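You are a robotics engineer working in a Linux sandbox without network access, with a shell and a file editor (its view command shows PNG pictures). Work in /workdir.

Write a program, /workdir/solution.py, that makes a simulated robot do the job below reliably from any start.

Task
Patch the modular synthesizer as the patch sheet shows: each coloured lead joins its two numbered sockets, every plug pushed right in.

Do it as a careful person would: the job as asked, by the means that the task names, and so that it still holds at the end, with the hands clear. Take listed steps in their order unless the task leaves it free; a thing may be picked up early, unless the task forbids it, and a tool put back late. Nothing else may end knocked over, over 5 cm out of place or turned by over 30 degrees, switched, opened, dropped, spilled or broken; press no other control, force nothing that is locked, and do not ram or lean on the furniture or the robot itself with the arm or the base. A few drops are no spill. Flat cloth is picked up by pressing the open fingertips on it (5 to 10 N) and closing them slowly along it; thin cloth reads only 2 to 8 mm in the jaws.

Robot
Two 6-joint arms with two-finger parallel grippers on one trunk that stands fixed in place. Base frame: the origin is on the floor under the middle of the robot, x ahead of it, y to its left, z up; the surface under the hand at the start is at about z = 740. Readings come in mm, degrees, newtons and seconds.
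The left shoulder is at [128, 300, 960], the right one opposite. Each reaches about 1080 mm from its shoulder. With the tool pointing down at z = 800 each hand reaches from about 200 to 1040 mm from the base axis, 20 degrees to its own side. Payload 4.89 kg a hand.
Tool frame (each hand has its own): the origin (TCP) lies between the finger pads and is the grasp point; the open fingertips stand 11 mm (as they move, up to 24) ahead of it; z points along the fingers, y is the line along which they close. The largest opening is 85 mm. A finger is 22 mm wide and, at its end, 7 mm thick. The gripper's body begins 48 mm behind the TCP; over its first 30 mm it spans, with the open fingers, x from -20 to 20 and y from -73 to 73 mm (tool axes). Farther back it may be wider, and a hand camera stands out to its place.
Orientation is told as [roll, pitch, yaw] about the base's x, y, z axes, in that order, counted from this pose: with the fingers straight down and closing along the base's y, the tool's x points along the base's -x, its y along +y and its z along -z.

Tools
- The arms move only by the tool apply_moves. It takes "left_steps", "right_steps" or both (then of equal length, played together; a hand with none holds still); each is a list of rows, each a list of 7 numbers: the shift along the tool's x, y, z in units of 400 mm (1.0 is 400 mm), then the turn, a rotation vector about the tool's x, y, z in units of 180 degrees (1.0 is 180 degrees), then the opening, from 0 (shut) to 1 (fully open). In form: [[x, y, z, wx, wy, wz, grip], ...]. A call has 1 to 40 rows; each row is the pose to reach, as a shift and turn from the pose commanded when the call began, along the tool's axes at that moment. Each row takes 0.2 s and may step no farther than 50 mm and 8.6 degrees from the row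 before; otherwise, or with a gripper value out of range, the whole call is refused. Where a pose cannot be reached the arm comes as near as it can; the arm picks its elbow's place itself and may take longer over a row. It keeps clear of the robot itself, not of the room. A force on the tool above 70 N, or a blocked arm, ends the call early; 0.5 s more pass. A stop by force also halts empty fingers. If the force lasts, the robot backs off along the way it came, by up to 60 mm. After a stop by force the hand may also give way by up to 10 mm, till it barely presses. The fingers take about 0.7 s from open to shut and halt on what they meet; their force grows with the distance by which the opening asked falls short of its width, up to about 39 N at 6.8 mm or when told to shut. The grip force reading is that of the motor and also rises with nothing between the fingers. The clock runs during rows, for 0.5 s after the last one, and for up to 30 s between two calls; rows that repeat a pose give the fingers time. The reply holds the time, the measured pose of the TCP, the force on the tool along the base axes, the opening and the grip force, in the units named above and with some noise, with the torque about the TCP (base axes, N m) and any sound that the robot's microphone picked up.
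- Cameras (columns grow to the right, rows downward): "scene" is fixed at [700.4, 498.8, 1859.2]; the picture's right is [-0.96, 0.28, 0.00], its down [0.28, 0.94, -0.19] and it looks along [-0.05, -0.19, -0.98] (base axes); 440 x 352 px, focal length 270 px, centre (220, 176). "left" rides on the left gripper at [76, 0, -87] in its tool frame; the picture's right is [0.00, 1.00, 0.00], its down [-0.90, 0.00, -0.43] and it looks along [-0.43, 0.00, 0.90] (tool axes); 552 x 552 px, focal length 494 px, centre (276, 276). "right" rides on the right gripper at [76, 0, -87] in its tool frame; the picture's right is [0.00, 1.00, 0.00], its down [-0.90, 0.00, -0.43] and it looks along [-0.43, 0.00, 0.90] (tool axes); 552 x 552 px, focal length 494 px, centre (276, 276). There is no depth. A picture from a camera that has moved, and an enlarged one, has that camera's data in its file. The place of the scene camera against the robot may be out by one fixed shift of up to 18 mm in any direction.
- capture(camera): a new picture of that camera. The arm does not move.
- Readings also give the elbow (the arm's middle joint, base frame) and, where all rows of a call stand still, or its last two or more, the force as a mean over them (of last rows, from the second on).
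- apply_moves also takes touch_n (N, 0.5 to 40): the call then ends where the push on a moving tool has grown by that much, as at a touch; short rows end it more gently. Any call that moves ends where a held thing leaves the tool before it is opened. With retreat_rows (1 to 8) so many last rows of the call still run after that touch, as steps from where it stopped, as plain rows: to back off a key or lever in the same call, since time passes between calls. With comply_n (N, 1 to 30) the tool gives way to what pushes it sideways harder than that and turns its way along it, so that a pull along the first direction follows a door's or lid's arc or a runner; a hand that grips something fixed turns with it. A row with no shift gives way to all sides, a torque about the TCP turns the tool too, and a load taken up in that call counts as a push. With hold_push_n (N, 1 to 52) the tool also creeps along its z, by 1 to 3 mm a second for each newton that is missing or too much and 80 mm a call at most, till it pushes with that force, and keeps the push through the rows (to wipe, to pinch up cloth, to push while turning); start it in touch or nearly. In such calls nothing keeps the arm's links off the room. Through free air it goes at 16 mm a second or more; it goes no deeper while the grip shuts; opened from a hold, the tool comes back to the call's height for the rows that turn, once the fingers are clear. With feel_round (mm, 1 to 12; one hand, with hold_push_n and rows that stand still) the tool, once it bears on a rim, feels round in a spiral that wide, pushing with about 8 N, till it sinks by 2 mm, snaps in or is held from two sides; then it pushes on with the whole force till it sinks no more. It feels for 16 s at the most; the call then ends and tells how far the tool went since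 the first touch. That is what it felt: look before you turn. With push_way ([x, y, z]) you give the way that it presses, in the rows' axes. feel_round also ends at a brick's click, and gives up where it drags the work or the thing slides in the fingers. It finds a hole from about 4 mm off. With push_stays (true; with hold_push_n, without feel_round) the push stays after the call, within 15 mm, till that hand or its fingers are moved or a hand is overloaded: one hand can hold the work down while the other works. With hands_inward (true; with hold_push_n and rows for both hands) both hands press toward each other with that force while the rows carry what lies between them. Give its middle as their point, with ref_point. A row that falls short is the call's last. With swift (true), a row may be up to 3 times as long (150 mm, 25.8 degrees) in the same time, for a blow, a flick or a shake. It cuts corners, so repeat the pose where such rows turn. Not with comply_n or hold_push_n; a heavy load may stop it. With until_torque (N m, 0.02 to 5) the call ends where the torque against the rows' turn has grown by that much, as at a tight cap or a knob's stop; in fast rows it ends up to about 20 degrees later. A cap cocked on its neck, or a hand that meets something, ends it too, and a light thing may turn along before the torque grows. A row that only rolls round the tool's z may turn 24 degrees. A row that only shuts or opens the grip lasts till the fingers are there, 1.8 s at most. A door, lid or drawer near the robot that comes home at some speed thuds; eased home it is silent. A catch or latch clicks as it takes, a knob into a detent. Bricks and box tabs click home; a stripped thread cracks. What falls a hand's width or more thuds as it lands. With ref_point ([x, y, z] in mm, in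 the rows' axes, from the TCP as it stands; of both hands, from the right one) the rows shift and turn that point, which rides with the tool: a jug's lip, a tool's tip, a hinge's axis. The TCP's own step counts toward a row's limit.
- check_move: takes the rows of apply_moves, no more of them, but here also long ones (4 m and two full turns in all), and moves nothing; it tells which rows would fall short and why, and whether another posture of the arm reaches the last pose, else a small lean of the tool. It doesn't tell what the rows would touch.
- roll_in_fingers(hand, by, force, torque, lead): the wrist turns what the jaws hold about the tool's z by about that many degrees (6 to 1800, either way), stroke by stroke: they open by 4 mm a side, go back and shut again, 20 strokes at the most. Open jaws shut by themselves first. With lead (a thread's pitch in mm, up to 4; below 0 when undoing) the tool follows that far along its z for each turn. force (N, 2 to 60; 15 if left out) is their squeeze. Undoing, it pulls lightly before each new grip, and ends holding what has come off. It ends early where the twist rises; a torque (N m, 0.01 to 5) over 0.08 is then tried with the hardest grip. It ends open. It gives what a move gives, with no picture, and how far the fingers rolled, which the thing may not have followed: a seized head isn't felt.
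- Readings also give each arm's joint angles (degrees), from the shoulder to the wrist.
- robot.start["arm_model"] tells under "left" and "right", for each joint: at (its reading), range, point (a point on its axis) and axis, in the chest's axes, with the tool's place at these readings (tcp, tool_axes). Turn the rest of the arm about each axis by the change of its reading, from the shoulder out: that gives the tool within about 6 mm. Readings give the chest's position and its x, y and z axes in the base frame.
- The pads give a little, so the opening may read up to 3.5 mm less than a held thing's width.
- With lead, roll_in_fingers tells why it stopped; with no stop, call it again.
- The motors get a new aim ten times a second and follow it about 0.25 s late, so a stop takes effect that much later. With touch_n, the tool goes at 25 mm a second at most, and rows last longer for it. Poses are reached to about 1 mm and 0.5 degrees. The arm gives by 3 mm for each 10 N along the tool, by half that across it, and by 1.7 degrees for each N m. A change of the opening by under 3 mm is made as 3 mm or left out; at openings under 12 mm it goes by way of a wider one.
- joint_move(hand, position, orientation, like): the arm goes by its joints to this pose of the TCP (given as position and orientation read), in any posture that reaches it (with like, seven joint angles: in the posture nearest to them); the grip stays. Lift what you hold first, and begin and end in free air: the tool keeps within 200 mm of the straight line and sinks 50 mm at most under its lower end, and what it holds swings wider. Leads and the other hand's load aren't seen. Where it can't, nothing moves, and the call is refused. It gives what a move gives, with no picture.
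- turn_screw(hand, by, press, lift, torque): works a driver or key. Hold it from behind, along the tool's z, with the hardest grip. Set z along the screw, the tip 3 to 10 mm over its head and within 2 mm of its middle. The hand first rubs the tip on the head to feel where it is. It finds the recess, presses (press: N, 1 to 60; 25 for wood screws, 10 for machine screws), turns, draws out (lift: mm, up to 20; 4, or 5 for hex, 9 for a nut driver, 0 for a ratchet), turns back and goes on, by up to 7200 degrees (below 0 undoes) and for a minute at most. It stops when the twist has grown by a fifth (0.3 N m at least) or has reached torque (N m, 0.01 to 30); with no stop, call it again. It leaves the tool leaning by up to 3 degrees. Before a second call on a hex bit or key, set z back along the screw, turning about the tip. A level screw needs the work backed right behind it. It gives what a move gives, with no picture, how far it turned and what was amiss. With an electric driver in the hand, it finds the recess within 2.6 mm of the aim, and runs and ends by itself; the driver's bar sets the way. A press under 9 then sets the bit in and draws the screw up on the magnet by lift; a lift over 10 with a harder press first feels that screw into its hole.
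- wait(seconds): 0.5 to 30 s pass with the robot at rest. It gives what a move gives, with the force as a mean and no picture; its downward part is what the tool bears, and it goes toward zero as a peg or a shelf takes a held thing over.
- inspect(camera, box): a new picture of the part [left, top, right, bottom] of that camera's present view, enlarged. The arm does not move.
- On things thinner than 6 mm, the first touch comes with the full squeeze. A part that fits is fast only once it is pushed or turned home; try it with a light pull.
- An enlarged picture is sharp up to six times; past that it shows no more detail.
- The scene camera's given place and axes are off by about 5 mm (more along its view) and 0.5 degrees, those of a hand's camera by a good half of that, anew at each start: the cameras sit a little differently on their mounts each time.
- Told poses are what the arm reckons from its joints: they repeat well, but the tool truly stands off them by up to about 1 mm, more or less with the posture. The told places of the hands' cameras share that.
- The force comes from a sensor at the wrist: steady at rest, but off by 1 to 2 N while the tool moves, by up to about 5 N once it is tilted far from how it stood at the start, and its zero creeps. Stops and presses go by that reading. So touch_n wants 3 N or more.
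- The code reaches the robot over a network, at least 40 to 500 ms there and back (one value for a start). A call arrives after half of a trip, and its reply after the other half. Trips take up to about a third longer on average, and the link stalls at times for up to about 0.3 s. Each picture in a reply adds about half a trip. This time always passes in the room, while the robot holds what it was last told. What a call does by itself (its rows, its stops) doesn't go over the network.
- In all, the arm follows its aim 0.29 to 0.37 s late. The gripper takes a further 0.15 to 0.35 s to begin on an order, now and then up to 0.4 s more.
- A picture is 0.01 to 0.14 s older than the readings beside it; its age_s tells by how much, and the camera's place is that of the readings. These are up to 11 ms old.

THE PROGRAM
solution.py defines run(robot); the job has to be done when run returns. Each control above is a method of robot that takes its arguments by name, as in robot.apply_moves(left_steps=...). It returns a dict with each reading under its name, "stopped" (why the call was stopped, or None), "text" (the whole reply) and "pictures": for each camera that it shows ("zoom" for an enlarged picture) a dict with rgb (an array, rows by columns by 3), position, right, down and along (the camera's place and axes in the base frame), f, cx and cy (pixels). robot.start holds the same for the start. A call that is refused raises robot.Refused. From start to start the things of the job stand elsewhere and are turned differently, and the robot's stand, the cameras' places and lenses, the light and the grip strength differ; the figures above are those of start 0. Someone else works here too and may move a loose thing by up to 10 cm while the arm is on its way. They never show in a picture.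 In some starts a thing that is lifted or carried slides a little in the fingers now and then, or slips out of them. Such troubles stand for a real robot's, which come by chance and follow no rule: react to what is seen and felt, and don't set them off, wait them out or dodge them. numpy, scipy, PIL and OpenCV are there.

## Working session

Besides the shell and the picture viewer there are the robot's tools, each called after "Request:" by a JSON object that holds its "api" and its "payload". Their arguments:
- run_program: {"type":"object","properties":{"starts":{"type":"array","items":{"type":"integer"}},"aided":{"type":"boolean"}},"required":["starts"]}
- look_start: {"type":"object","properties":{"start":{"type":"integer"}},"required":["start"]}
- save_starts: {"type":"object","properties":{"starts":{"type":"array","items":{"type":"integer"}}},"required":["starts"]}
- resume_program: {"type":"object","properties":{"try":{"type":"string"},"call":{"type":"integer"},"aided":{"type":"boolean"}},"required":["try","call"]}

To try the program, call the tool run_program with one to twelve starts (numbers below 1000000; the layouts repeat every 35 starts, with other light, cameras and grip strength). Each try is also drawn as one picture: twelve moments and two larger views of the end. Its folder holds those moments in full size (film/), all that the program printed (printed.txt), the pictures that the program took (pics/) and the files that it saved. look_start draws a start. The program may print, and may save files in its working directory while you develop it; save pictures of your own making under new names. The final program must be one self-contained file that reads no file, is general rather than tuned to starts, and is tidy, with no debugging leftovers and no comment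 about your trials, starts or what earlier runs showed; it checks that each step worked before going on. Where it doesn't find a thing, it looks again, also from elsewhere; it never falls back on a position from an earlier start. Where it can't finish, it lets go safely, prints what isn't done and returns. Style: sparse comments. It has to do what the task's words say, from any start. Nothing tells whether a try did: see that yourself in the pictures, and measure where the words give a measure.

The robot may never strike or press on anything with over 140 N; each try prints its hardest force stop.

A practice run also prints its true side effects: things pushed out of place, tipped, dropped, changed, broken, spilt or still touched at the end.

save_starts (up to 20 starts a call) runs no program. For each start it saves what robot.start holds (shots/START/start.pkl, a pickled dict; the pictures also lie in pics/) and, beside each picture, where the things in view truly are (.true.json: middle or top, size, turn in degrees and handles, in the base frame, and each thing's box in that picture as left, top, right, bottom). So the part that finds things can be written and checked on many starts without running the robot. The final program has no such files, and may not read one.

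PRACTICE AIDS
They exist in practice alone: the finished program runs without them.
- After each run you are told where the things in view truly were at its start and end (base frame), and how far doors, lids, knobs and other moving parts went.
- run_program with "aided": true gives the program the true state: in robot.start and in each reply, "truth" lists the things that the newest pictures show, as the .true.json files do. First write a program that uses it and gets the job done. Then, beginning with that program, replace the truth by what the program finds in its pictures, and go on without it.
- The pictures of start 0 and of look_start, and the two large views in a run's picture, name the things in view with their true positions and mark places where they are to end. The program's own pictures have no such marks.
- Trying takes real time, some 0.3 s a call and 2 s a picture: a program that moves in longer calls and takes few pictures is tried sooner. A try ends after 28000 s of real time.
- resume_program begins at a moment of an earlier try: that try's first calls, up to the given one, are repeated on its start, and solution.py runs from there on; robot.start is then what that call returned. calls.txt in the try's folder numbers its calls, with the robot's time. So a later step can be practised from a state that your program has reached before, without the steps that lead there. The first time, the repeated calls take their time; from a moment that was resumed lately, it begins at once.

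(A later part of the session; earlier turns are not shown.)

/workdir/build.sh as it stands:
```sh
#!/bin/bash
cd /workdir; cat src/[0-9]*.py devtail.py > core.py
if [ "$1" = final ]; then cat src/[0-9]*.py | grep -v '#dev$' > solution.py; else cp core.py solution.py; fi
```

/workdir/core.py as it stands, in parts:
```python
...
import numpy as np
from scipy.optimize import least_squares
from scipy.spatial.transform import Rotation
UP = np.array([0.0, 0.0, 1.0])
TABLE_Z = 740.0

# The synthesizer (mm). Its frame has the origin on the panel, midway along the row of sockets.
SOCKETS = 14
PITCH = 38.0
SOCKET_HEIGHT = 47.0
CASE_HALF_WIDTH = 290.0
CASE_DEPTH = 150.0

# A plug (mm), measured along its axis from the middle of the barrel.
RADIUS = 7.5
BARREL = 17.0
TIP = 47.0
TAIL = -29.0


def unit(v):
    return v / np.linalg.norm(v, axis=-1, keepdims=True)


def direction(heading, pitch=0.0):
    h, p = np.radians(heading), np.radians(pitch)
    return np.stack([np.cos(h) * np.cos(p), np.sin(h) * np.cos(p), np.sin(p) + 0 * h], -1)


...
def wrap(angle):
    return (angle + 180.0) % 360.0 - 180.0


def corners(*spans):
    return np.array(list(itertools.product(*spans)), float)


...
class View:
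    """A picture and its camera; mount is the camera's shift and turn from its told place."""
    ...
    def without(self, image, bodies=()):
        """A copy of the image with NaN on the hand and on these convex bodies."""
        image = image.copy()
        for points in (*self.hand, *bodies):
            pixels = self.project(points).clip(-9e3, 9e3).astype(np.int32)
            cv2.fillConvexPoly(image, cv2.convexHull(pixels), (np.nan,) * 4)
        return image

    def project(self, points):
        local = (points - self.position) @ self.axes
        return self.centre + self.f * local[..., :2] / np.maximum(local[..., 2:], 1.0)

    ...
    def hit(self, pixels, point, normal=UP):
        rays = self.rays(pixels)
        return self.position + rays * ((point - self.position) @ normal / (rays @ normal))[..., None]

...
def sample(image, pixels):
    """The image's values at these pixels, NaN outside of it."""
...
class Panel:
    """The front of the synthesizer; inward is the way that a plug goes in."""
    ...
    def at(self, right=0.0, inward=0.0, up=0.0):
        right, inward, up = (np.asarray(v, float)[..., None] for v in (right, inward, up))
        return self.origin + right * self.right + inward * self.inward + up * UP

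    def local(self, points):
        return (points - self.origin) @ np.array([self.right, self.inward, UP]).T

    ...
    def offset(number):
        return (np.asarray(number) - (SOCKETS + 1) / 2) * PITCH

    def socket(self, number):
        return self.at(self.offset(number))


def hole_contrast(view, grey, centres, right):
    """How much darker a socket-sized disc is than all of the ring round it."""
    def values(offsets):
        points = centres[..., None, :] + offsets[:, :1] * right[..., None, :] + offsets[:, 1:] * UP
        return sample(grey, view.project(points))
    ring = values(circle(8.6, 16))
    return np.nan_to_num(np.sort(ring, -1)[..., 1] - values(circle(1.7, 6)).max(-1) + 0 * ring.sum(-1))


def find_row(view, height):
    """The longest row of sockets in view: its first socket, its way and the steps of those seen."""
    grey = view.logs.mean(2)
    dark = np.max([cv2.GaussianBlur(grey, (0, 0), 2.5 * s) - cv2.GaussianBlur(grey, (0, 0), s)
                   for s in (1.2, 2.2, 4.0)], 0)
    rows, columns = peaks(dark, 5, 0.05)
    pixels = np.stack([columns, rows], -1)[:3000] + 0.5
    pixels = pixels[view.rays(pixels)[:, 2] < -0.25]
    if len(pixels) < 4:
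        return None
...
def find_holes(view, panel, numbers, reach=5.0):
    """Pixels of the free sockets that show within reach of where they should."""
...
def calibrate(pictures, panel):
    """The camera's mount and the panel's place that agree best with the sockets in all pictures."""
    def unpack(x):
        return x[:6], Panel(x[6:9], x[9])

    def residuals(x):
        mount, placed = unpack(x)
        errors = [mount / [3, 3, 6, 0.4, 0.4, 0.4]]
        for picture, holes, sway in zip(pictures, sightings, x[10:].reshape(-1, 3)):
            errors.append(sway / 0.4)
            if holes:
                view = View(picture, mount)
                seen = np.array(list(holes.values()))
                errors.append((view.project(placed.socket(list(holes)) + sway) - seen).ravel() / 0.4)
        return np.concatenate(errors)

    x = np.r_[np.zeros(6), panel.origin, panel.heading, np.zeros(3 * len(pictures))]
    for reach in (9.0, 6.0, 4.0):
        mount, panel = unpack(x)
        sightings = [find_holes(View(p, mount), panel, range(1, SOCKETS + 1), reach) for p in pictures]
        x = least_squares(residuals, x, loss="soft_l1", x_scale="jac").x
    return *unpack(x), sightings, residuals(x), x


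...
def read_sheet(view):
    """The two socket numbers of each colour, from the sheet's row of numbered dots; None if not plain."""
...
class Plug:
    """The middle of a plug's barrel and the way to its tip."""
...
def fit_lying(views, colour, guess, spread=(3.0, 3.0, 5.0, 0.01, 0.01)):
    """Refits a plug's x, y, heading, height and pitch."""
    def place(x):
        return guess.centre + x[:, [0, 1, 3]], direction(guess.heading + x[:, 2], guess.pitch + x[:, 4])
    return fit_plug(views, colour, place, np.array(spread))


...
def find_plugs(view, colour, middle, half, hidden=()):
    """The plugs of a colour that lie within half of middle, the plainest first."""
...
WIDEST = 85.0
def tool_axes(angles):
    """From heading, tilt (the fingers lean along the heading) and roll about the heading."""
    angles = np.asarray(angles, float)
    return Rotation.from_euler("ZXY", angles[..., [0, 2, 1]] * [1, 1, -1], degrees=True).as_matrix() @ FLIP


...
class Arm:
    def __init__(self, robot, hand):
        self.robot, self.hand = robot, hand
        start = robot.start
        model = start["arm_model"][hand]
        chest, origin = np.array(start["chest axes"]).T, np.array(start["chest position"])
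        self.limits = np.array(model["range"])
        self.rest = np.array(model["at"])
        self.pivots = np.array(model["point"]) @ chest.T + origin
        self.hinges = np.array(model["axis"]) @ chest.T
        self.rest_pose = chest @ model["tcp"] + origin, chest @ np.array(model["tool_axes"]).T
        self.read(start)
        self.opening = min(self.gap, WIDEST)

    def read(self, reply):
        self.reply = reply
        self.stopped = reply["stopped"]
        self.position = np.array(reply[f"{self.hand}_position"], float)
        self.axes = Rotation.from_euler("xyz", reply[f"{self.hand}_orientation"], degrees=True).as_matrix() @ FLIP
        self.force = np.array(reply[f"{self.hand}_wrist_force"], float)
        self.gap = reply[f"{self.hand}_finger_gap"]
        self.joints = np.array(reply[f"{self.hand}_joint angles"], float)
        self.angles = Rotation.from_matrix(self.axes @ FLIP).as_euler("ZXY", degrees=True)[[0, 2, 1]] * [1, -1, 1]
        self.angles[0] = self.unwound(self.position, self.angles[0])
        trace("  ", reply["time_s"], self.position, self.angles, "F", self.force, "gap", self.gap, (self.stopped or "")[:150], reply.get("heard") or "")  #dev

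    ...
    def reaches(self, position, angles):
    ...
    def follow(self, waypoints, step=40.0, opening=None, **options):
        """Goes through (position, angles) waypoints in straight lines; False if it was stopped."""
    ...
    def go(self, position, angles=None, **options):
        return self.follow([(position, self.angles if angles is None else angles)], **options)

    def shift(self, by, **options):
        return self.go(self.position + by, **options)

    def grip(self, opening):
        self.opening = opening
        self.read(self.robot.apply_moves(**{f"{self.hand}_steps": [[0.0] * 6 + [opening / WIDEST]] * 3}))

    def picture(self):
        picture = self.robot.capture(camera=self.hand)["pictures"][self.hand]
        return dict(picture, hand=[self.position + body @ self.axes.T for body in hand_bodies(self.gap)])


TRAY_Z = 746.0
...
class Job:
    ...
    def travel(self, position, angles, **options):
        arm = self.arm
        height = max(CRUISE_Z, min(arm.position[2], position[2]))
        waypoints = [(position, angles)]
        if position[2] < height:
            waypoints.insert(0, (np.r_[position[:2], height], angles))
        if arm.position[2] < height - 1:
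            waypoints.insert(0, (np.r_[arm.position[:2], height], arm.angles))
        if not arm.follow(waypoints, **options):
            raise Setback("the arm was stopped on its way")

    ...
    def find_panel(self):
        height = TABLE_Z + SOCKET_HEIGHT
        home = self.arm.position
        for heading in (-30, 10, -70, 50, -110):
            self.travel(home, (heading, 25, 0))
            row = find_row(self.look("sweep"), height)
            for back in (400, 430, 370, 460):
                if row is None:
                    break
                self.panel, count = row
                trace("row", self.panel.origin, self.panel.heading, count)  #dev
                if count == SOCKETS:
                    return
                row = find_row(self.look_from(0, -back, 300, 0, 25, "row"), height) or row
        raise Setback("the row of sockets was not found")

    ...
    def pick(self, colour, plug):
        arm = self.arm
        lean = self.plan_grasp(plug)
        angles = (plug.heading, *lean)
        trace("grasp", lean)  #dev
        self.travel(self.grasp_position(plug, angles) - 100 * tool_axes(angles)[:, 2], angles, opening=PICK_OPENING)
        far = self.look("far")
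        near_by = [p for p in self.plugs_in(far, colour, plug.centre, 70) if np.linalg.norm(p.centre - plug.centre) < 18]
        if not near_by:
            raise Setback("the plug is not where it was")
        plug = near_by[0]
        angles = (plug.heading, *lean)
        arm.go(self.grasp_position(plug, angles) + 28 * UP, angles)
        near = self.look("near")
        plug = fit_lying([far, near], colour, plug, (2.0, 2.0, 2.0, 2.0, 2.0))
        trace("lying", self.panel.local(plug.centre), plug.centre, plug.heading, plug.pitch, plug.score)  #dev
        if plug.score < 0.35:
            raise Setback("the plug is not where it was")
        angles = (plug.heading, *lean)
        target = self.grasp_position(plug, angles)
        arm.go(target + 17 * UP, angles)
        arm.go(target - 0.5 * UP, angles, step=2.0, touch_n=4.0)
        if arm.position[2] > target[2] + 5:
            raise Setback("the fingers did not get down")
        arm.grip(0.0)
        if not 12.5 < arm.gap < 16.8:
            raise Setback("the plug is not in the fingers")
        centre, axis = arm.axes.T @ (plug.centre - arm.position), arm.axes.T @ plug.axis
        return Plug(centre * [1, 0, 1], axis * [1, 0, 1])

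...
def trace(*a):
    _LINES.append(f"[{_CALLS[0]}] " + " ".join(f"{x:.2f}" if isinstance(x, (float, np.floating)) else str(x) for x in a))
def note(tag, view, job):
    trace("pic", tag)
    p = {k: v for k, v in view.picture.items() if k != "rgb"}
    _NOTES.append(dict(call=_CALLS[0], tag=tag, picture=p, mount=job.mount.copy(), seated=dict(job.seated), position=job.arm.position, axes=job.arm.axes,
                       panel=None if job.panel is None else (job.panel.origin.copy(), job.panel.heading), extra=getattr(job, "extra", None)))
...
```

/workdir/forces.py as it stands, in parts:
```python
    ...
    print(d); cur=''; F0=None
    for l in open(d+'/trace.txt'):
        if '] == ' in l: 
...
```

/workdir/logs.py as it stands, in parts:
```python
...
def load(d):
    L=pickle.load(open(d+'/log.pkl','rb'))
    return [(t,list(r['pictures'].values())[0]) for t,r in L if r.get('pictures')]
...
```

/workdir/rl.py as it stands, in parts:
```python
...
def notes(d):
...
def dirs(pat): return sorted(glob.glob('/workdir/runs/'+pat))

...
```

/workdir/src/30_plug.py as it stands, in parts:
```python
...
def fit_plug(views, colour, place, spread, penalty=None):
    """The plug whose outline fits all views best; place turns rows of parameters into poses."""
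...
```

View /workdir/view/a.png

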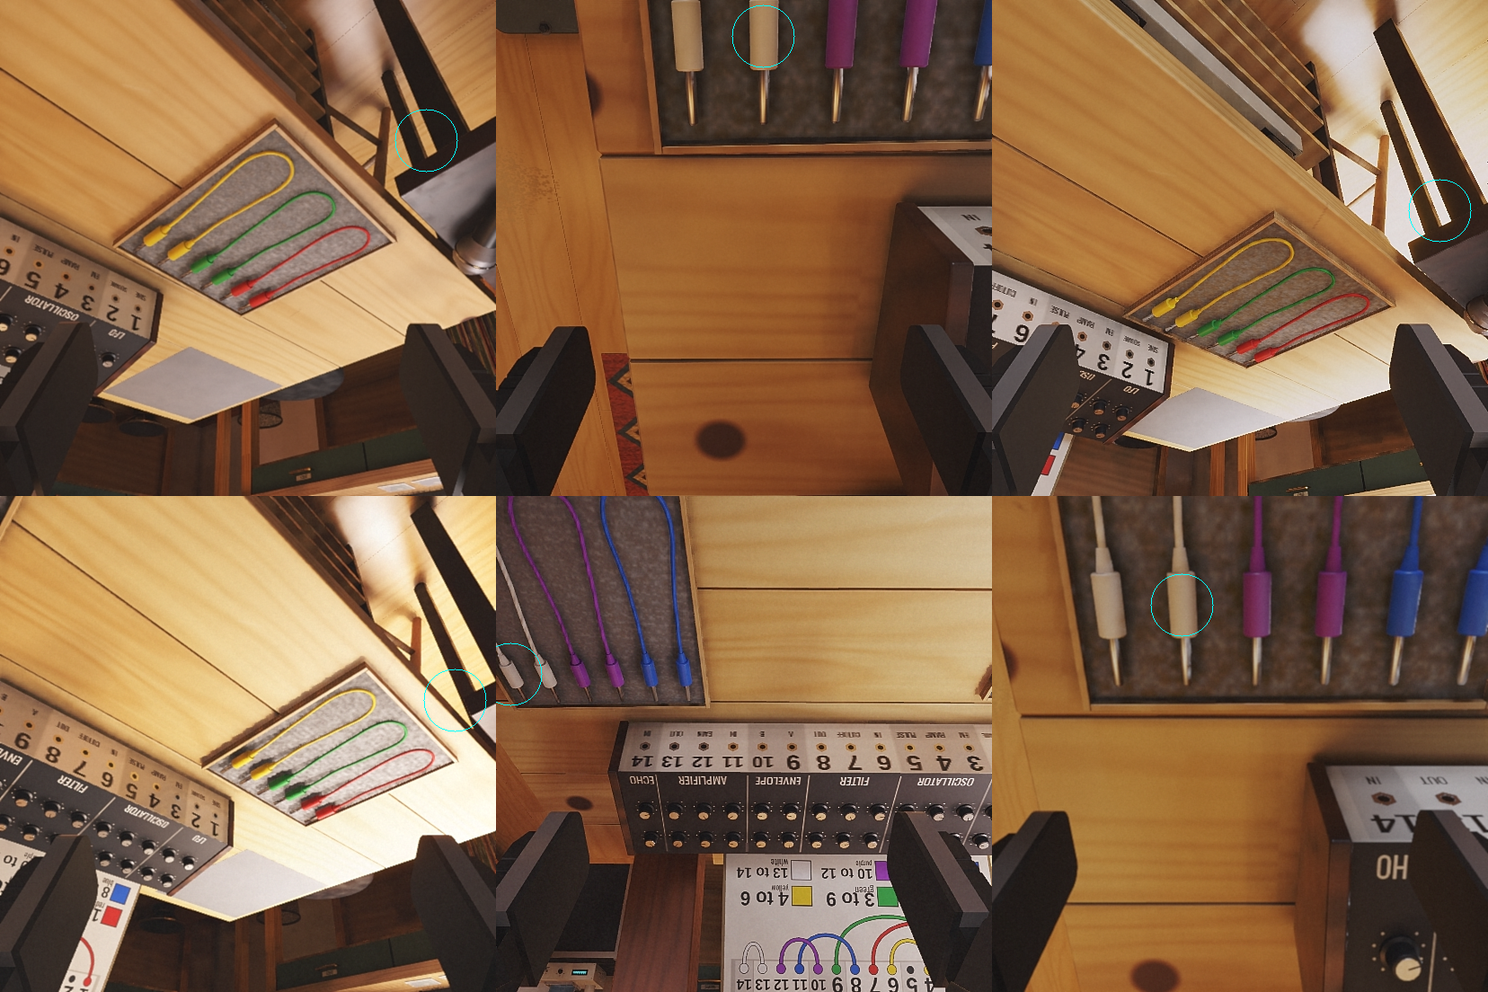

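```bash
cd /workdir && cat > src/22_digits.py <<'EOF'
class Digits:
    """The numbers printed above the sockets, by which the panel is found again with plugs in it."""

    SLACK = 110

    def __init__(self, views, panel):
        inks = np.array([self.ink(view, view.without(view.logs.mean(2)), panel) for view in views])
        weights = np.array([np.abs(unit(view.position - panel.at(np.arange(-270, 271))) @ panel.inward) ** 6
                            for view in views])[:, None] * ~np.isnan(inks)
        self.known = (np.nansum(inks * weights, 0) / (weights.sum(0) + 1e-9)).astype(np.float32)

    @staticmethod
    def ink(view, grey, panel, slack=0):
        rights = np.arange(-270 - slack, 271 + slack)
        strip = sample(grey, view.project(panel.at(rights[None, :], FACE, np.arange(8, 37)[:, None])))
        return np.minimum(cv2.dilate(np.nan_to_num(strip), np.ones((11, 11))) - strip, 0.7)

    def agreement(self, ink):
        """The correlation for each shift along the row, lowered where little of it is seen."""
        seen, ink, ones = np.float32(~np.isnan(ink)), np.nan_to_num(ink), np.ones_like(self.known)
        count, a, b, aa, bb, ab = (cv2.matchTemplate(x, y, cv2.TM_CCORR)[0] for x, y in (
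            (seen, ones), (ink, ones), (seen, self.known), (ink ** 2, ones), (seen, self.known ** 2),
            (ink, self.known)))
        count = count + 1.0
        spread = np.maximum((aa - a * a / count) * (bb - b * b / count), 1.0)
        return (ab - a * b / count) / np.sqrt(spread) * count / (count + 300)

    def locate(self, view, panel, inward=12, swing=2):
        """Where the panel stands now, looked for within so many mm and degrees; None if not seen."""
        grey = view.without(view.logs.mean(2))
        pivot = np.clip(panel.local(view.position)[0], -250, 250)

        def moved(x):
            turned = Panel(panel.at(pivot + x[0], x[1]), panel.heading + x[2])
            return Panel(turned.at(-pivot), turned.heading)

        best = []
        for depth, angle in itertools.product(np.arange(-inward, inward + 1, 4), np.arange(-swing, swing + 1, 2)):
            scores = self.agreement(self.ink(view, grey, moved((0, depth, angle)), self.SLACK))
            best.append((scores.max(), scores.argmax() - self.SLACK, depth, angle))
        start = np.array(max(best)[1:], float)
        fit = minimize(lambda x: -self.agreement(self.ink(view, grey, moved(x)))[0], start, method="Nelder-Mead",
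                       options={"initial_simplex": start + np.r_[[[0, 0, 0]], np.diag([1, 2, 1])], "xatol": 0.05})
        self.last = fit.x, -fit.fun  #dev
        return moved(fit.x) if -fit.fun > 0.6 else None


EOF
sed -i 's/^from scipy.optimize import least_squares/from scipy.optimize import least_squares, minimize/; s/^CASE_DEPTH = 150.0/CASE_DEPTH = 150.0\nFACE = 2.0/' src/00_head.py; ./build.sh; python3 - <<'EOF'
from rl import *
import core,time
np.set_printoptions(precision=2)
for d in dirs('009*'):
    N=notes(d); m=N[-1]['mount']; P=N[-1]['panel']
    V=[view(n,m) for n in N if n['tag']=='cal']
    for F in (0,1,2,3,4):
        core.FACE=F; D=Digits(V,P)
        sc=[D.agreement(D.ink(v,v.without(v.logs.mean(2)),P))[0] for v in V]
        print(F,np.round(sc,2),end=' | ')
    print()
Image.fromarray((255-D.known*360).clip(0,255).astype(np.uint8)).resize((1623,87)).save('view/a.png')
EOF
```

```text
0 [0.96 0.95 0.92 0.96 0.93 0.95 0.95] | 1 [0.96 0.94 0.94 0.96 0.94 0.89 0.95] | 2 [0.96 0.93 0.83 0.94 0.89 0.72 0.93] | 3 [0.94 0.91 0.69 0.92 0.83 0.55 0.9 ] | 4 [0.92 0.89 0.56 0.89 0.76 0.39 0.86] | 
0 [0.97 0.95 0.94 0.96 0.94 0.92 0.95] | 1 [0.97 0.95 0.92 0.96 0.93 0.93 0.95] | 2 [0.96 0.93 0.79 0.94 0.88 0.8  0.94] | 3 [0.95 0.91 0.63 0.92 0.81 0.63 0.91] | 4 [0.93 0.89 0.48 0.89 0.73 0.45 0.88] | 
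0 [0.96 0.95 0.92 0.96 0.94 0.93 0.95] | 1 [0.96 0.95 0.93 0.96 0.92 0.92 0.95] | 2 [0.96 0.94 0.83 0.94 0.85 0.78 0.93] | 3 [0.95 0.92 0.69 0.92 0.78 0.59 0.9 ] | 4 [0.93 0.9  0.54 0.9  0.7  0.41 0.87] | 
0 [0.96 0.95 0.93 0.96 0.94 0.94 0.95] | 1 [0.95 0.95 0.94 0.95 0.94 0.92 0.94] | 2 [0.95 0.94 0.83 0.93 0.9  0.79 0.92] | 3 [0.93 0.92 0.69 0.9  0.83 0.61 0.89] | 4 [0.91 0.9  0.55 0.88 0.77 0.44 0.86] | 
```

```bash
cd /workdir && sed -i '/^FACE = /d' src/00_head.py && sed -i 's/, FACE, /, 0, /' src/22_digits.py && ./build.sh && python3 - <<'EOF'
from rl import *
import time
np.set_printoptions(precision=2)
rng=np.random.default_rng(0)
for d in dirs('009_start[01]'):
    N=notes(d); m=N[-1]['mount']; P=N[-1]['panel']
    D=Digits([view(n,m) for n in N if n['tag']=='cal'],P)
    for n in N:
        if n['tag'] in('after',):
            t=time.time(); v=view(n); Q=D.locate(v,P,24,4); print(n['tag'],list(n['seated'])[-1],D.last[0],round(D.last[1],2),round(time.time()-t,2),end=' | ')
    print()
    for n in [N[1],N[2]]:
      for k in range(2):
        G=Panel(P.at(*rng.uniform(-70,70,2)),P.heading+rng.uniform(-15,15))
        t=time.time(); Q=D.locate(view(n,m),G,108,20); print(n['tag'],Q and (Q.origin-P.origin,round(Q.heading-P.heading,2)),round(D.last[1],2),round(time.time()-t,2))
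EOF
```

```text
after 9 [ 0.16 -0.13 -0.  ] 0.92 0.91 | after 3 [-1.01  3.83 -0.46] 0.93 0.91 | after 7 [-1.13  2.99 -0.5 ] 0.93 1.0 | after 1 [-2.67 11.76 -1.21] 0.9 0.9 | after 8 [-2.71  5.66 -1.29] 0.93 1.0 | after 11 [-2.44  3.86 -1.38] 0.93 0.87 | after 10 [-2.39  4.49 -1.34] 0.92 0.9 | after 12 [-2.04  4.24 -1.13] 0.92 0.9 | after 13 [-1.86  3.3  -1.2 ] 0.91 0.96 | 
cal (array([ 0.28, -0.28,  0.  ]), -0.06) 0.97 11.06
cal (array([ 0.25, -0.27,  0.  ]), -0.06) 0.97 11.57
cal (array([0.03, 0.12, 0.  ]), 0.06) 0.95 10.95
cal (array([-0.  ,  0.14,  0.  ]), 0.04) 0.95 11.9
after 6 [-0.07  0.59 -0.12] 0.93 0.91 | after 4 [-0.37  1.4  -0.21] 0.92 0.95 | after 9 [-0.32  0.89 -0.04] 0.92 0.97 | after 3 [-0.18  1.75 -0.2 ] 0.92 0.88 | after 7 [-0.38  1.35 -0.17] 0.92 0.97 | after 1 [-0.68  2.96 -0.23] 0.89 0.99 | after 8 [-0.55  1.7  -0.23] 0.92 1.0 | after 11 [-0.33  3.19 -0.03] 0.92 0.93 | after 10 [-0.19  3.58  0.02] 0.92 0.88 | after 12 [0.93 9.63 0.87] 0.91 0.96 | after 13 [ 2.28 18.87  1.91] 0.91 0.9 | after 14 [ 3.58 28.28  2.9 ] 0.9 1.09 | 
row (array([ 0.41, -0.2 ,  0.  ]), -0.04) 0.94 10.63
row (array([ 0.41, -0.21,  0.  ]), -0.04) 0.94 10.44
cal (array([ 0.12, -0.15,  0.  ]), 0.03) 0.97 11.85
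cal (array([ 0.17, -0.16,  0.  ]), 0.01) 0.97 11.61
```

```bash
cd /workdir && ls src && cat >> src/30_plug.py <<'EOF'
def fit_seated(view, colour, panel, number):
    """The plug in a socket, and the length of pin that still shows."""
    def place(x):
        centres = panel.at(panel.offset(number) + x[:, 0], x[:, 1] - BARREL, x[:, 2])
        return centres, direction(panel.heading + x[:, 3], x[:, 4])
    plug = fit_plug([view], colour, place, np.array([0.5, 7.0, 0.3, 0.5, 0.5]))
    return plug, -BARREL - panel.local(plug.centre)[1]


EOF
./build.sh; python3 - <<'EOF'
from rl import *
import re
for d in dirs('009*'):
    N=notes(d); m=N[-1]['mount']; P=N[-1]['panel']
    D=Digits([view(n,m) for n in N if n['tag']=='cal'],P); out=[]
    T=open(d+'/trace.txt').read()
    for n in N:
        if n['tag']=='after':
            k=list(n['seated'])[-1]; c=n['seated'][k]; v=view(n); P=D.locate(v,P) or P
            seg=T[T.rindex(f'== {c} {k} '):]; seg=seg[:seg.index('pic after')]
            p,e=fit_seated(v,c,P,k); out.append(f"{c[0]}{k}:{e:.1f}/{p.score:.2f}{'S' if 'snap' in seg else '-'}")
    print(' '.join(out))
EOF
```

```text
00_head.py
10_view.py
20_panel.py
22_digits.py
25_sheet.py
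30_plug.py
40_arm.py
50_job.py
g9:-0.5/0.96S g3:1.4/0.97- r7:0.2/0.98S r1:7.7/0.98- b8:1.2/0.98- b11:0.3/0.98S p10:1.1/0.97- p12:-0.3/0.97S w13:1.1/0.84-
y6:-0.4/0.89S y4:-0.7/0.91S g9:-0.5/0.93S g3:-0.4/0.94S r7:-0.1/0.96S r1:-0.3/0.97S b8:0.2/0.98S b11:7.7/0.99- p10:0.1/0.93S p12:8.0/0.95- w13:16.2/0.94- w14:56.1/0.44-
y6:2.4/0.99- y4:-0.0/0.99S g9:0.2/0.93S g3:-0.2/0.93S r7:0.1/0.99S b8:0.3/0.96S b11:0.1/0.96S p10:0.2/0.92S p12:-0.1/0.92S w13:0.2/0.40S w14:5.5/0.80-
y6:-0.0/0.95S y4:2.9/0.95- g9:0.8/0.90S g3:-0.3/0.93S r7:0.2/0.97S r1:8.6/0.99- b8:3.2/0.97- b11:0.5/0.96S p10:4.1/0.92- p12:0.2/0.91S w13:2.2/0.75- w14:5.6/0.93-
```

```bash
cd /workdir && cat > src/45_grasp.py <<'EOF'
def filled(*spans):
    return corners(*(np.linspace(low, high, int((high - low) / 14) + 2) for low, high in spans))


HAND = np.r_[filled((-11, 11), (-19, 19), (-10, 24)), filled((-14, 14), (-38, 38), (-45, -15)),
             filled((-20, 20), (-62, 62), (-78, -48)), filled((-42, 42), (-42, 42), (-160, -80)),
             filled((55, 98), (-25, 25), (-108, -68))]


def grasp_position(plug, angles):
    """The TCP at which the pads hold the barrel behind its middle and just clear what it lies on."""
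    axes = tool_axes(angles)
    tips = corners((-11, 11), (-16, 16), (23.7,)) @ axes.T
    rise = -tips[:, 2].min() - RADIUS + 0.7
    back = 22.0 * axes[:, 2] @ plug.axis - 1.0
    across = np.cross(axes[:, 1], plug.axis)
    return plug.centre - back * plug.axis + across * rise / across[2]


def hand_clears(panel, plugged, position, angles):
    """Whether the hand keeps off the case, its knobs and the plugs in these sockets."""
    right, inward, up = panel.local(position + HAND @ tool_axes(angles).T).T
    case = (np.abs(right) < CASE_HALF_WIDTH + 3) & (inward > -6) & (up < top_of(inward) + 5 + 25 * (inward > 45))
    beside = np.abs(right[:, None] - panel.offset(list(plugged))).min(1, initial=99.0)
    return not (case | (beside < 10) & (inward > -50) & (inward < 0) & (up < 10)).any()


def held_pose(held, tip, heading):
    """The tool pose that puts a held plug level, with its tip here."""
    tilt = np.degrees(np.arctan2(held.axis[2] * -np.sign(held.axis[0]), abs(held.axis[0])))
    angles = (heading - np.degrees(np.arcsin(held.axis[1])) + 180 * (held.axis[0] > 0), tilt, 0.0)
    return tip - tool_axes(angles) @ held.tip, angles


def fit_held(view, colour, arm, held):
    """Refits a plug in the fingers; held and the result are in the tool frame."""
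    def place(x):
        slant = np.arctan2(held.axis[2], -held.axis[0]) + np.radians(x[:, 3])
        axes = unit(np.stack([-np.cos(slant), np.radians(x[:, 4]), np.sin(slant)], -1))
        return arm.position + (held.centre * [1, 0, 1] + x[:, :3]) @ arm.axes.T, axes @ arm.axes.T
    plug = fit_plug([view], colour, place, np.array([3.0, 0.5, 3.0, 4.0, 0.5]))
    if plug.score < 0.7:
        wider = fit_plug([view], colour, place, np.array([7.0, 0.5, 7.0, 14.0, 0.5]))
        plug = max(plug, wider, key=lambda p: p.score)
    return Plug(arm.axes.T @ (plug.centre - arm.position), arm.axes.T @ plug.axis, plug.score)


EOF
python3 - <<'EOF'
s=open('/workdir/src/20_panel.py').read()
s=s.replace('''def hole_contrast(''','''def top_of(inward):
    """The height of the case's sloping top above the sockets."""
    return 40.0 + 0.26 * np.maximum(inward, 0)


def hole_contrast(''')
s=s.replace("    return *unpack(x), sightings, residuals(x), x\n","    return *unpack(x), set().union(*sightings)\n")
s=s.replace('"""The longest row of sockets in view: its first socket, its way and the steps of those seen."""','"""The longest row of sockets in view, as a panel about its middle, and how many it spans."""')
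open('/workdir/src/20_panel.py','w').write(s)
s=open('/workdir/src/40_arm.py').read()
s=s.replace('''        self.reply = reply
        self.stopped = reply["stopped"]
''','''        self.stopped = reply["stopped"]
        self.snaps += "snap" in str(reply.get("heard"))
''').replace("        self.read(start)\n","        self.snaps = 0\n        self.read(start)\n")
s=s.replace('trace("  ", reply["time_s"],','trace("  ", self.hand[0], reply["time_s"],')
s=s.replace('''    def grip(self, opening):
        self.opening = opening
        self.read(self.robot.apply_moves(**{f"{self.hand}_steps": [[0.0] * 6 + [opening / WIDEST]] * 3}))
''','''    def stay(self, count, **options):
        rows = [[0.0] * 6 + [self.opening / WIDEST]] * count
        self.read(self.robot.apply_moves(**{f"{self.hand}_steps": rows}, **options))

    def grip(self, opening):
        self.opening = opening
        self.stay(3)

    def holds(self):
        return self.opening == 0 and self.gap > 2.5
''')
open('/workdir/src/40_arm.py','w').write(s)
s=open('/workdir/src/00_head.py').read()
s=s.replace("CASE_HALF_WIDTH = 290.0\nCASE_DEPTH = 150.0\n","CASE_HALF_WIDTH = 287.0\n").replace("TAIL = -29.0\n","")
s=s.replace("TABLE_Z = 740.0\n","TABLE_Z = 740.0\nTRAY_Z = 746.0\n")
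open('/workdir/src/00_head.py','w').write(s)
EOF
cat > src/50_job.py <<'EOF'
CRUISE_Z = 880.0
PARKED = (np.array([420.0, -280.0, 1120.0]), (0.0, 0.0, 0.0))
PICK_OPENING = 22.0
STANDOFF = 40.0
HOLD_DOWN_N = 40.0
PUSH_LIMIT_N = 34.0


class Setback(Exception):
    """A step did not work."""


class Job:
    def __init__(self, robot):
        self.arm, self.helper = Arm(robot, "left"), Arm(robot, "right")
        self.mount = np.zeros(6)
        self.panel = self.digits = self.held = self.picked = None
        self.braced = False
        self.plugged = {}
        self.last_seen = {}

    # Looking

    def look(self, tag=""):
        view = View(self.arm.picture(), self.mount)
        note(tag, view, self)  #dev
        return view

    def travel(self, position, angles, opening):
        arm = self.arm
        height = max(CRUISE_Z, min(arm.position[2], position[2]))
        if arm.position[2] < height - 1:
            arm.shift((height - arm.position[2]) * UP)
        waypoints = [(np.r_[position[:2], height], angles)] if position[2] < height else []
        if not arm.follow(waypoints + [(position, angles)], opening=opening):
            raise Setback("the arm was stopped on its way")

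    def look_from(self, right, inward, up, swing, tilt, tag=""):
        position = self.panel.at(right, inward, up)
        for more in (0, 10, 20):
            angles = (self.panel.heading + swing, tilt + more, 0)
            if self.arm.reaches(position, angles):
                break
        self.travel(position, angles, WIDEST)
        return self.look(tag)

    def find_panel(self):
        height = TABLE_Z + SOCKET_HEIGHT
        home = self.arm.position
        for heading in (-30, 10, -70, 50, -110):
            self.travel(home, (heading, 25, 0), WIDEST)
            row = find_row(self.look("sweep"), height)
            for back in (400, 430, 370, 460) if row else ():
                self.panel, count = row
                trace("row", self.panel.origin, self.panel.heading, count)  #dev
                if count == SOCKETS and self.survey():
                    return
                row = find_row(self.look_from(0, -back, 300, 0, 25, "row"), height) or row
        raise Setback("the row of sockets was not found")

    def survey(self):
        """Calibrates the camera on the sockets; False unless all of them showed."""
        stations = ((0, -240, 150, 0, 30), (-170, -150, 100, 0, 30), (-170, -150, 120, -40, 10),
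                    (0, -130, 95, 0, 45), (0, -130, 120, 0, 0), (170, -150, 120, 40, 10), (170, -150, 100, 0, 30))
        pictures = [self.look_from(*station, "cal").picture for station in stations]
        mount, panel, seen = calibrate(pictures, self.panel)
        trace("cal", mount, panel.origin, panel.heading, seen)  #dev
        if len(seen) == SOCKETS:
            self.mount, self.panel = mount, panel
            self.digits = Digits([View(picture, mount) for picture in pictures], panel)
        return len(seen) == SOCKETS

    def track_panel(self, view):
        panel = self.digits.locate(view, self.panel)
        trace("track", *self.digits.last)  #dev
        self.panel = panel or self.panel
        return panel is not None

    def find_panel_again(self):
        for right in (0, -150, 150):
            view = self.look_from(right, -260, 200, 0, 25, "again")
            panel = self.digits.locate(view, self.panel) or self.digits.locate(view, self.panel, 108, 20)
            if panel:
                self.panel = panel
                return
        raise Setback("the panel was not found again")

    def read_patches(self):
        for station in ((0, -200, 330, 0, 50), (0, -150, 280, 0, 55), (80, -250, 350, 0, 50), (-80, -250, 300, 0, 55)):
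            patches = read_sheet(self.look_from(*station, "sheet"))
            trace("sheet", patches)  #dev
            if patches:
                return patches
        raise Setback("the patch sheet could not be read")

    def plugs_in(self, view, colour, middle=None, half=330):
        panel = self.panel
        hidden = [corners((-CASE_HALF_WIDTH, CASE_HALF_WIDTH), (-3, 380), (-SOCKET_HEIGHT, 40))]
        hidden += [corners(panel.offset(n) + np.array([-8, 8]), (-36, 0), (-8, 8)) for n in self.plugged]
        if middle is None:
            middle = view.hit(view.centre, (TRAY_Z + RADIUS) * UP)
        found = find_plugs(view, colour, middle, half, [panel.at(*body.T) for body in hidden])
        trace("plugs", colour, [(panel.local(p.centre)[:2].round(), round(wrap(p.heading - panel.heading)), round(p.score, 2)) for p in found])  #dev
        return [plug for plug in found if -380 < panel.local(plug.centre)[1] < 150]

    def sightings(self, colour):
        """Yields the loose plugs of a colour that show from ever more distant viewpoints."""
        right, inward, _ = self.panel.local(self.last_seen.get(colour, self.panel.at(0, -120)))
        near = [(right + a, inward + b) for a, b in ((0, -120), (-90, -60), (90, -180))]
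        wide = sorted(((r, -250) for r in (-330, -110, 110, 330)), key=lambda spot: abs(spot[0] - right))
        for right, inward in near + wide:
            view = self.look_from(np.clip(right, -340, 380), np.clip(inward, -330, -120), 230, 0, 0, "over")
            yield self.plugs_in(view, colour)

    # Picking up

    def plan_grasp(self, plug):
        """The turn from the plug's heading, the tilt and the roll of the easiest grasp."""
        def effort(choice):
            swing, tilt, roll = choice
            return abs(swing) / 4 + abs(tilt - (25 if swing < 90 else 0)) / 10 + abs(roll) / 6

        for choice in sorted(itertools.product((0, 7, -7, 180), range(-5, 50, 10), range(-18, 19, 6)), key=effort):
            angles = np.array(choice) + [plug.heading, 0, 0]
            position = grasp_position(plug, angles)
            if (all(hand_clears(self.panel, self.plugged, position + up * UP, angles) for up in (0, 15, 30, 60))
                    and all(self.arm.reaches(position + up * UP, angles) for up in (0, 115))):
                trace("grasp", choice)  #dev
                return np.array(choice, float)
        raise Setback("the plug lies where the fingers cannot get at it")

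    def pick(self, colour, plug):
        arm = self.arm
        self.last_seen[colour] = plug.centre
        choice = self.plan_grasp(plug)

        def pose(up):
            angles = choice + [plug.heading, 0, 0]
            return grasp_position(plug, angles) + up * UP, angles

        position, angles = pose(110)
        self.travel(position - 25 * direction(angles[0]) * (choice[1] > 15), angles, PICK_OPENING)
        far = self.look("far")
        there = [p for p in self.plugs_in(far, colour, plug.centre, 70)
                 if np.linalg.norm(p.centre - plug.centre) < 24 and abs(p.axis @ plug.axis) > 0.95]
        if not there:
            raise Setback("the plug is not where it was")
        plug = Plug(there[0].centre, there[0].axis * np.sign(there[0].axis @ plug.axis))
        arm.go(*pose(28))
        plug = fit_lying([far, self.look("near")], colour, plug, (2.5, 2.5, 2.0, 4.0, 3.0))
        trace("lying", self.panel.local(plug.centre), plug.heading, plug.pitch, plug.score)  #dev
        if plug.score < 0.4:
            raise Setback("the plug is not where it was")
        plug.centre[2] = max(plug.centre[2], TABLE_Z + RADIUS)
        for opening in (PICK_OPENING, 18.0):
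            arm.go(*pose(17), opening=opening + abs(choice[0]) % 180 * 0.6)
            arm.go(*pose(0), step=2.0, touch_n=4.0)
            short = arm.position[2] - pose(0)[0][2]
            if short < 2.5:
                break
        trace("short", short)  #dev
        if short > 6:
            raise Setback("the fingers did not get down to the plug")
        self.shut_on(plug)
        self.carry([(arm.position + 40 * UP, arm.angles)])
        self.check_held(colour, self.look("held1"))
        if choice[0] == 180:
            self.turn_round()
            raise Setback("the plug had to be turned round")

    def shut_on(self, plug):
        arm = self.arm
        arm.grip(0.0)
        self.picked = plug
        self.held = Plug(arm.axes.T @ (plug.centre - arm.position) * [1, 0, 1], arm.axes.T @ plug.axis * [1, 0, 1])
        if not 11.5 < arm.gap < 17.5:
            raise Setback("the plug is not alone between the fingers")

    def check_held(self, colour, view):
        held = fit_held(view, colour, self.arm, self.held)
        trace("held", self.held.centre, self.held.tip, "->", held.centre, held.tip, round(held.score, 2))  #dev
        if held.score < 0.4:
            raise Setback("the plug does not show in the fingers")
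        self.held = held
        if held.axis[0] < 0 and not (-10 < held_pose(held, UP, 0)[1][1] < 52 and held.centre @ held.axis > -2):
            raise Setback("the plug sits badly in the fingers")

    def carry(self, waypoints):
        if not self.arm.follow(waypoints, step=20) or not self.arm.holds():
            raise Setback("the plug was lost on the way")

    def turn_round(self):
        """Chooses where to lay down a plug that is held from the front, so it can be taken from behind."""
        centre = self.panel.at(np.clip(self.panel.local(self.picked.centre)[0], -200, 300), -170)
        for swing in (0, 30, -30, 60, -60, 90, -90):
            plug = Plug(np.r_[centre[:2], self.picked.centre[2]], direction(self.panel.heading + swing))
            if self.arm.reaches(*held_pose(self.held, plug.tip, plug.heading)):
                self.picked = plug
                return

    def let_go(self, colour):
        """Lays down what is held and lifts both hands clear."""
        arm = self.arm
        self.unbrace()
        if arm.holds():
            depth = self.panel.local(arm.position + arm.axes @ self.held.tip)[1]
            if depth > -STANDOFF and abs(self.panel.local(arm.position)[0]) < CASE_HALF_WIDTH:
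                arm.shift((-STANDOFF - depth) * self.panel.inward, step=10)
            position, angles = held_pose(self.held, self.picked.tip, self.picked.heading)
            height = max(arm.position[2], self.panel.origin[2] + 55)
            if arm.follow([(np.r_[arm.position[:2], height], arm.angles), (np.r_[position[:2], height], angles),
                           (position + 30 * UP, angles)], step=20):
                arm.shift(-38 * UP, step=3, touch_n=4.0)
        if arm.opening == 0:
            self.last_seen[colour] = arm.position
            arm.grip(PICK_OPENING)
        arm.shift(max(CRUISE_Z - arm.position[2], 0) * UP, step=20)

    # Plugging in

    def brace(self, number):
        """Holds the case down with the other hand, which would slide under the push alone."""
        helper, panel = self.helper, self.panel
        offset = panel.offset(number)
        spots = [(CASE_HALF_WIDTH - 5, 100, tilt) for tilt in (0, 8)]
        if offset < PITCH:
            spots = [(right, 22, 30) for right in np.arange(max(offset + 130, -60), 250, 20)] + spots
        for right, inward, tilt in spots:
            angles = (panel.heading + 90, tilt, 0)
            position = panel.at(right, inward, top_of(inward) + 2) - tool_axes(angles) @ [min(tilt, 11), 0, 24]
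            if all(helper.reaches(position + up * UP, angles) for up in (-15, 120)):
                break
        else:
            return
        trace("brace", right, inward, tilt)  #dev
        self.braced = True
        if not helper.follow([(position + 120 * UP, angles), (position + 30 * UP, angles)], opening=0.0):
            raise Setback("the other hand was stopped on its way")
        helper.go(position + 4 * UP, angles, step=10)
        helper.stay(10, hold_push_n=HOLD_DOWN_N, push_way=list(helper.axes.T @ -UP), push_stays=True)
        trace("braced", helper.position - position, helper.force)  #dev

    def unbrace(self):
        if self.braced:
            self.braced = False
            self.helper.follow([(self.helper.position + 120 * UP, self.helper.angles), PARKED])

    def tip_pose(self, hole, depth, up=0.0):
        return held_pose(self.held, hole + depth * self.panel.inward + up * UP, self.panel.heading)

    def depth(self):
        return self.panel.local(self.arm.position + self.arm.axes @ self.held.tip)[1]

    def insert(self, colour, number):
        arm = self.arm
        rise = max(self.panel.origin[2] + 55 - arm.position[2], 0)
        self.carry([(arm.position + rise * UP, arm.angles), self.tip_pose(self.panel.socket(number), -STANDOFF, 75)])
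        view = self.look("check")
        self.check_held(colour, view)
        if not self.track_panel(view):
            self.let_go(colour)
            self.find_panel_again()
            raise Setback("the panel had moved")
        self.brace(number)
        for right, up in ((0, 0), (0, 0), (0, 1.7), (0, -1.7), (1.7, 0), (-1.7, 0)):
            hole = self.panel.socket(number)
            self.carry([self.tip_pose(hole, -STANDOFF)])
            view = self.look("held2")
            self.check_held(colour, view)
            for pixel in find_holes(view, self.panel, [number], 3.0).values():
                hole = view.hit(pixel, self.panel.origin, self.panel.inward)
                trace("hole", self.panel.local(hole) - [self.panel.offset(number), 0, 0])  #dev
            if self.enter(hole + right * self.panel.right + up * UP):
                return
        raise Setback("the plug did not find its socket")

    def enter(self, hole):
        arm = self.arm
        self.carry([self.tip_pose(hole, -14)])
        arm.go(*self.tip_pose(hole, -5), step=5)
        for _ in range(4):
            before = self.depth()
            if arm.go(*self.tip_pose(hole, 13), step=1.2, touch_n=8.0) or self.depth() < before + 1.5:
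                break
        trace("tip", self.panel.local(arm.position + arm.axes @ self.held.tip) - self.panel.local(hole))  #dev
        if not arm.holds():
            raise Setback("the plug was lost at the socket")
        if self.depth() < 9:
            self.look("miss")  #dev
            arm.shift(-15 * self.panel.inward, step=10)
            return False
        return True

    def push_home(self):
        """Pushes on in small steps, past the snap and up to the stop, then lets go."""
        arm, inward = self.arm, self.panel.inward
        snaps, unloaded, at_snap = arm.snaps, arm.force, None
        arm.shift(max(20.5 - self.depth(), 0) * inward, step=2)
        for _ in range(14):
            arm.shift((2.5 if at_snap is None else 1.5) * inward, step=1)
            push = (unloaded - arm.force) @ inward
            trace("tip", np.array([0, self.depth(), 0]), push)  #dev
            if at_snap is None and arm.snaps > snaps:
                at_snap = push
            if push > min(PUSH_LIMIT_N, (at_snap or PUSH_LIMIT_N) + 4) or self.depth() - 0.2 * push > 33:
                break
        arm.shift(-0.15 * max(push, 0) * inward, step=2)
        arm.grip(PICK_OPENING)
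        arm.shift(65 * UP - 10 * inward, step=20)
        return arm.snaps > snaps

    def seat(self, colour, number):
        """Pushes the held plug home, taking a new grip if it stops short."""
        arm = self.arm
        for _ in range(4):
            snapped = self.push_home()
            self.plugged[number] = colour
            view = self.look("after")
            self.track_panel(view)
            plug, showing = fit_seated(view, colour, self.panel, number)
            trace("seated", showing, plug.score, snapped)  #dev
            if showing < (2.0 if snapped else 0.7) and plug.score > 0.3 or snapped and plug.score <= 0.3:
                self.unbrace()
                return
            if showing > 22 or plug.score <= 0.3:
                del self.plugged[number]
                self.last_seen[colour] = arm.position
                raise Setback("the plug did not stay in its socket")
            self.regrasp(plug)
        self.let_go(colour)

    def regrasp(self, plug):
        angles = (self.panel.heading, 25, 0)
        position = grasp_position(plug, angles) - 2 * UP - 2 * plug.axis
        self.arm.go(position + 30 * UP, angles, opening=PICK_OPENING)
        self.arm.go(position, angles, step=3, touch_n=5.0)
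        self.shut_on(plug)

    # The whole job

    def patch(self, colour, numbers, plugs):
        """Plugs in a lead's free ends, the nearer plug into the farther socket so it is not twisted."""
        sightings, setbacks = self.sightings(colour), 0
        while setbacks < 10:
            free = [number for number in numbers if number not in self.plugged]
            if not free:
                return
            try:
                while not plugs:
                    plugs = next(sightings, None)
                    if plugs is None:
                        return
                    plugs = [plug for plug in plugs[:len(free)] if plug.score > 0.5]
                rights = [self.panel.local(plug.centre)[0] for plug in plugs]
                side = np.sign(np.mean(rights) - np.mean(self.panel.offset(numbers)))
                plug, number = plugs[np.argmin(side * np.array(rights))], min(free, key=lambda n: side * n)
                trace("==", colour, number, setbacks)  #dev
                plugs = []
                self.pick(colour, plug)
                sightings = self.sightings(colour)
                self.insert(colour, number)
                self.seat(colour, number)
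            except Setback as setback:
                trace("setback", setback)  #dev
                setbacks += 1
                self.let_go(colour)

    def run(self):
        self.helper.go(*PARKED, opening=0.0)
        self.find_panel()
        patches = self.read_patches()
        views = [self.look_from(right, -250, 230, 0, 0, "over") for right in (300, -300)]
        leads = {}
        for colour in patches:
            plugs = [plug for view in views for plug in self.plugs_in(view, colour) if plug.score > 0.5]
            leads[colour] = sorted(plugs, key=lambda plug: -plug.score)[:2]
        places = {colour: self.panel.local(plugs[0].centre)[0] if plugs else np.inf for colour, plugs in leads.items()}
        for colour in sorted(patches, key=lambda c: (places[c] > 0, abs(places[c]))):
            self.patch(colour, patches[colour], leads[colour])
        for right in (171, 57, -57, -171):
            view = self.look_from(right, -130, 120, 0, 20, "final")
            self.track_panel(view)
            trace("final", [(n, round(e, 1), round(p.score, 2)) for n, c in self.plugged.items() if abs(self.panel.offset(n) - right) < 100 for p, e in [fit_seated(view, c, self.panel, n)]])  #dev
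        self.look_from(0, -250, 230, 0, 0, "end")
        print("plugged", len(self.plugged))  #dev


def run(robot):
    Job(robot).run()
EOF
python3 - <<'EOF'
s=open('/workdir/devtail.py').read()
s=s.replace('''if k != "rgb"}''','''if k != "rgb"}; p["gap"] = job.arm.gap''')
open('/workdir/devtail.py','w').write(s)
EOF
./build.sh; python3 - <<'EOF'
from core import *; import pickle, time
class R: start=pickle.load(open('shots/0/start.pkl','rb'))
j=Job(R); j.panel=Panel([848,240,787],-45); j.plugged={4:'y',6:'y'}
for c in [(-420,-100),(-250,-120),(400,-90),(-100,-80),(-100,-30),(0,-300)]:
  out=[]
  for h in (0,70,-70,130,180):
    p=Plug(j.panel.at(*c,-33.5),direction(-45+h)); t=time.time()
    try: g=j.plan_grasp(p); out.append(f"{h}:{g.astype(int)} {time.time()-t:.1f}")
    except Setback as e: out.append(f"{h}:none {time.time()-t:.1f}")
  print(c,' | '.join(out))
p=Plug([0,0,0],[1,0,0])
for t in (-5,5,15,25,35,45): print(t,grasp_position(p,(0,t,0)),grasp_position(p,(0,t,12)),grasp_position(p,(180,t,0)))
for a in ((0,25,0),(180,5,0)):
    pos=grasp_position(p,a); A=tool_axes(a); h=Plug(A.T@(p.centre-pos),A.T@p.axis); print(held_pose(h,p.tip,0),pos,h.centre@h.axis)
EOF
```

```text
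(-420, -100) 0:[ 0 35 18] 0.6 | 70:[ 0 35  0] 0.0 | -70:[180  35 -18] 1.7 | 130:none 1.7 | 180:[180  35  18] 1.7
(-250, -120) 0:[ 0 25  0] 0.0 | 70:[ 0 25  0] 0.0 | -70:[ 0 -5  0] 0.2 | 130:[ 0 25  0] 0.0 | 180:[ 0 -5  0] 0.0
(400, -90) 0:[ 0 25  0] 0.0 | 70:[ 0 25  0] 0.0 | -70:[ 0 25  0] 0.0 | 130:[ 0 25  0] 0.0 | 180:[ 0 25  0] 0.0
(-100, -80) 0:[ 0 25  0] 0.0 | 70:[ 0 25  0] 0.0 | -70:[ 0 25  0] 0.0 | 130:[ 0 -5  0] 0.0 | 180:[ 0 -5  0] 0.0
(-100, -30) 0:none 0.0 | 70:[  0  15 -18] 0.0 | -70:none 0.0 | 130:[  7  -5 -18] 0.0 | 180:none 0.0
(0, -300) 0:[ 0 25  0] 0.0 | 70:[ 0 25  0] 0.0 | -70:[ 0 25  0] 0.0 | 130:[ 0 25  0] 0.0 | 180:[ 0 25  0] 0.0
-5 [ 2.9  0.  17.8] [ 2.9 -4.4 20.6] [-0.9  0.  17.8]
5 [-0.9  0.  17.8] [-0.9 -4.4 20.6] [ 2.9  0.  17.8]
15 [-4.7  0.  18.9] [-4.7 -4.6 21.7] [ 6.7 -0.  18.9]
25 [-8.3  0.  19.3] [-8.3 -4.7 22.1] [10.3  0.  19.3]
35 [-11.6   0.   18.9] [-11.6  -4.6  21.7] [13.6  0.  18.9]
45 [-14.6   0.   17.7] [-14.6  -4.4  20.5] [16.6 -0.  17.7]
(array([-8.3,  0. , 19.3]), (0.0, 25.0, 0.0)) [-8.3  0.  19.3] 8.29760175829539
(array([ 2.9, -0. , 17.8]), (180.0, 5.0, 0.0)) [ 2.9  0.  17.8] -2.917426340448481
```

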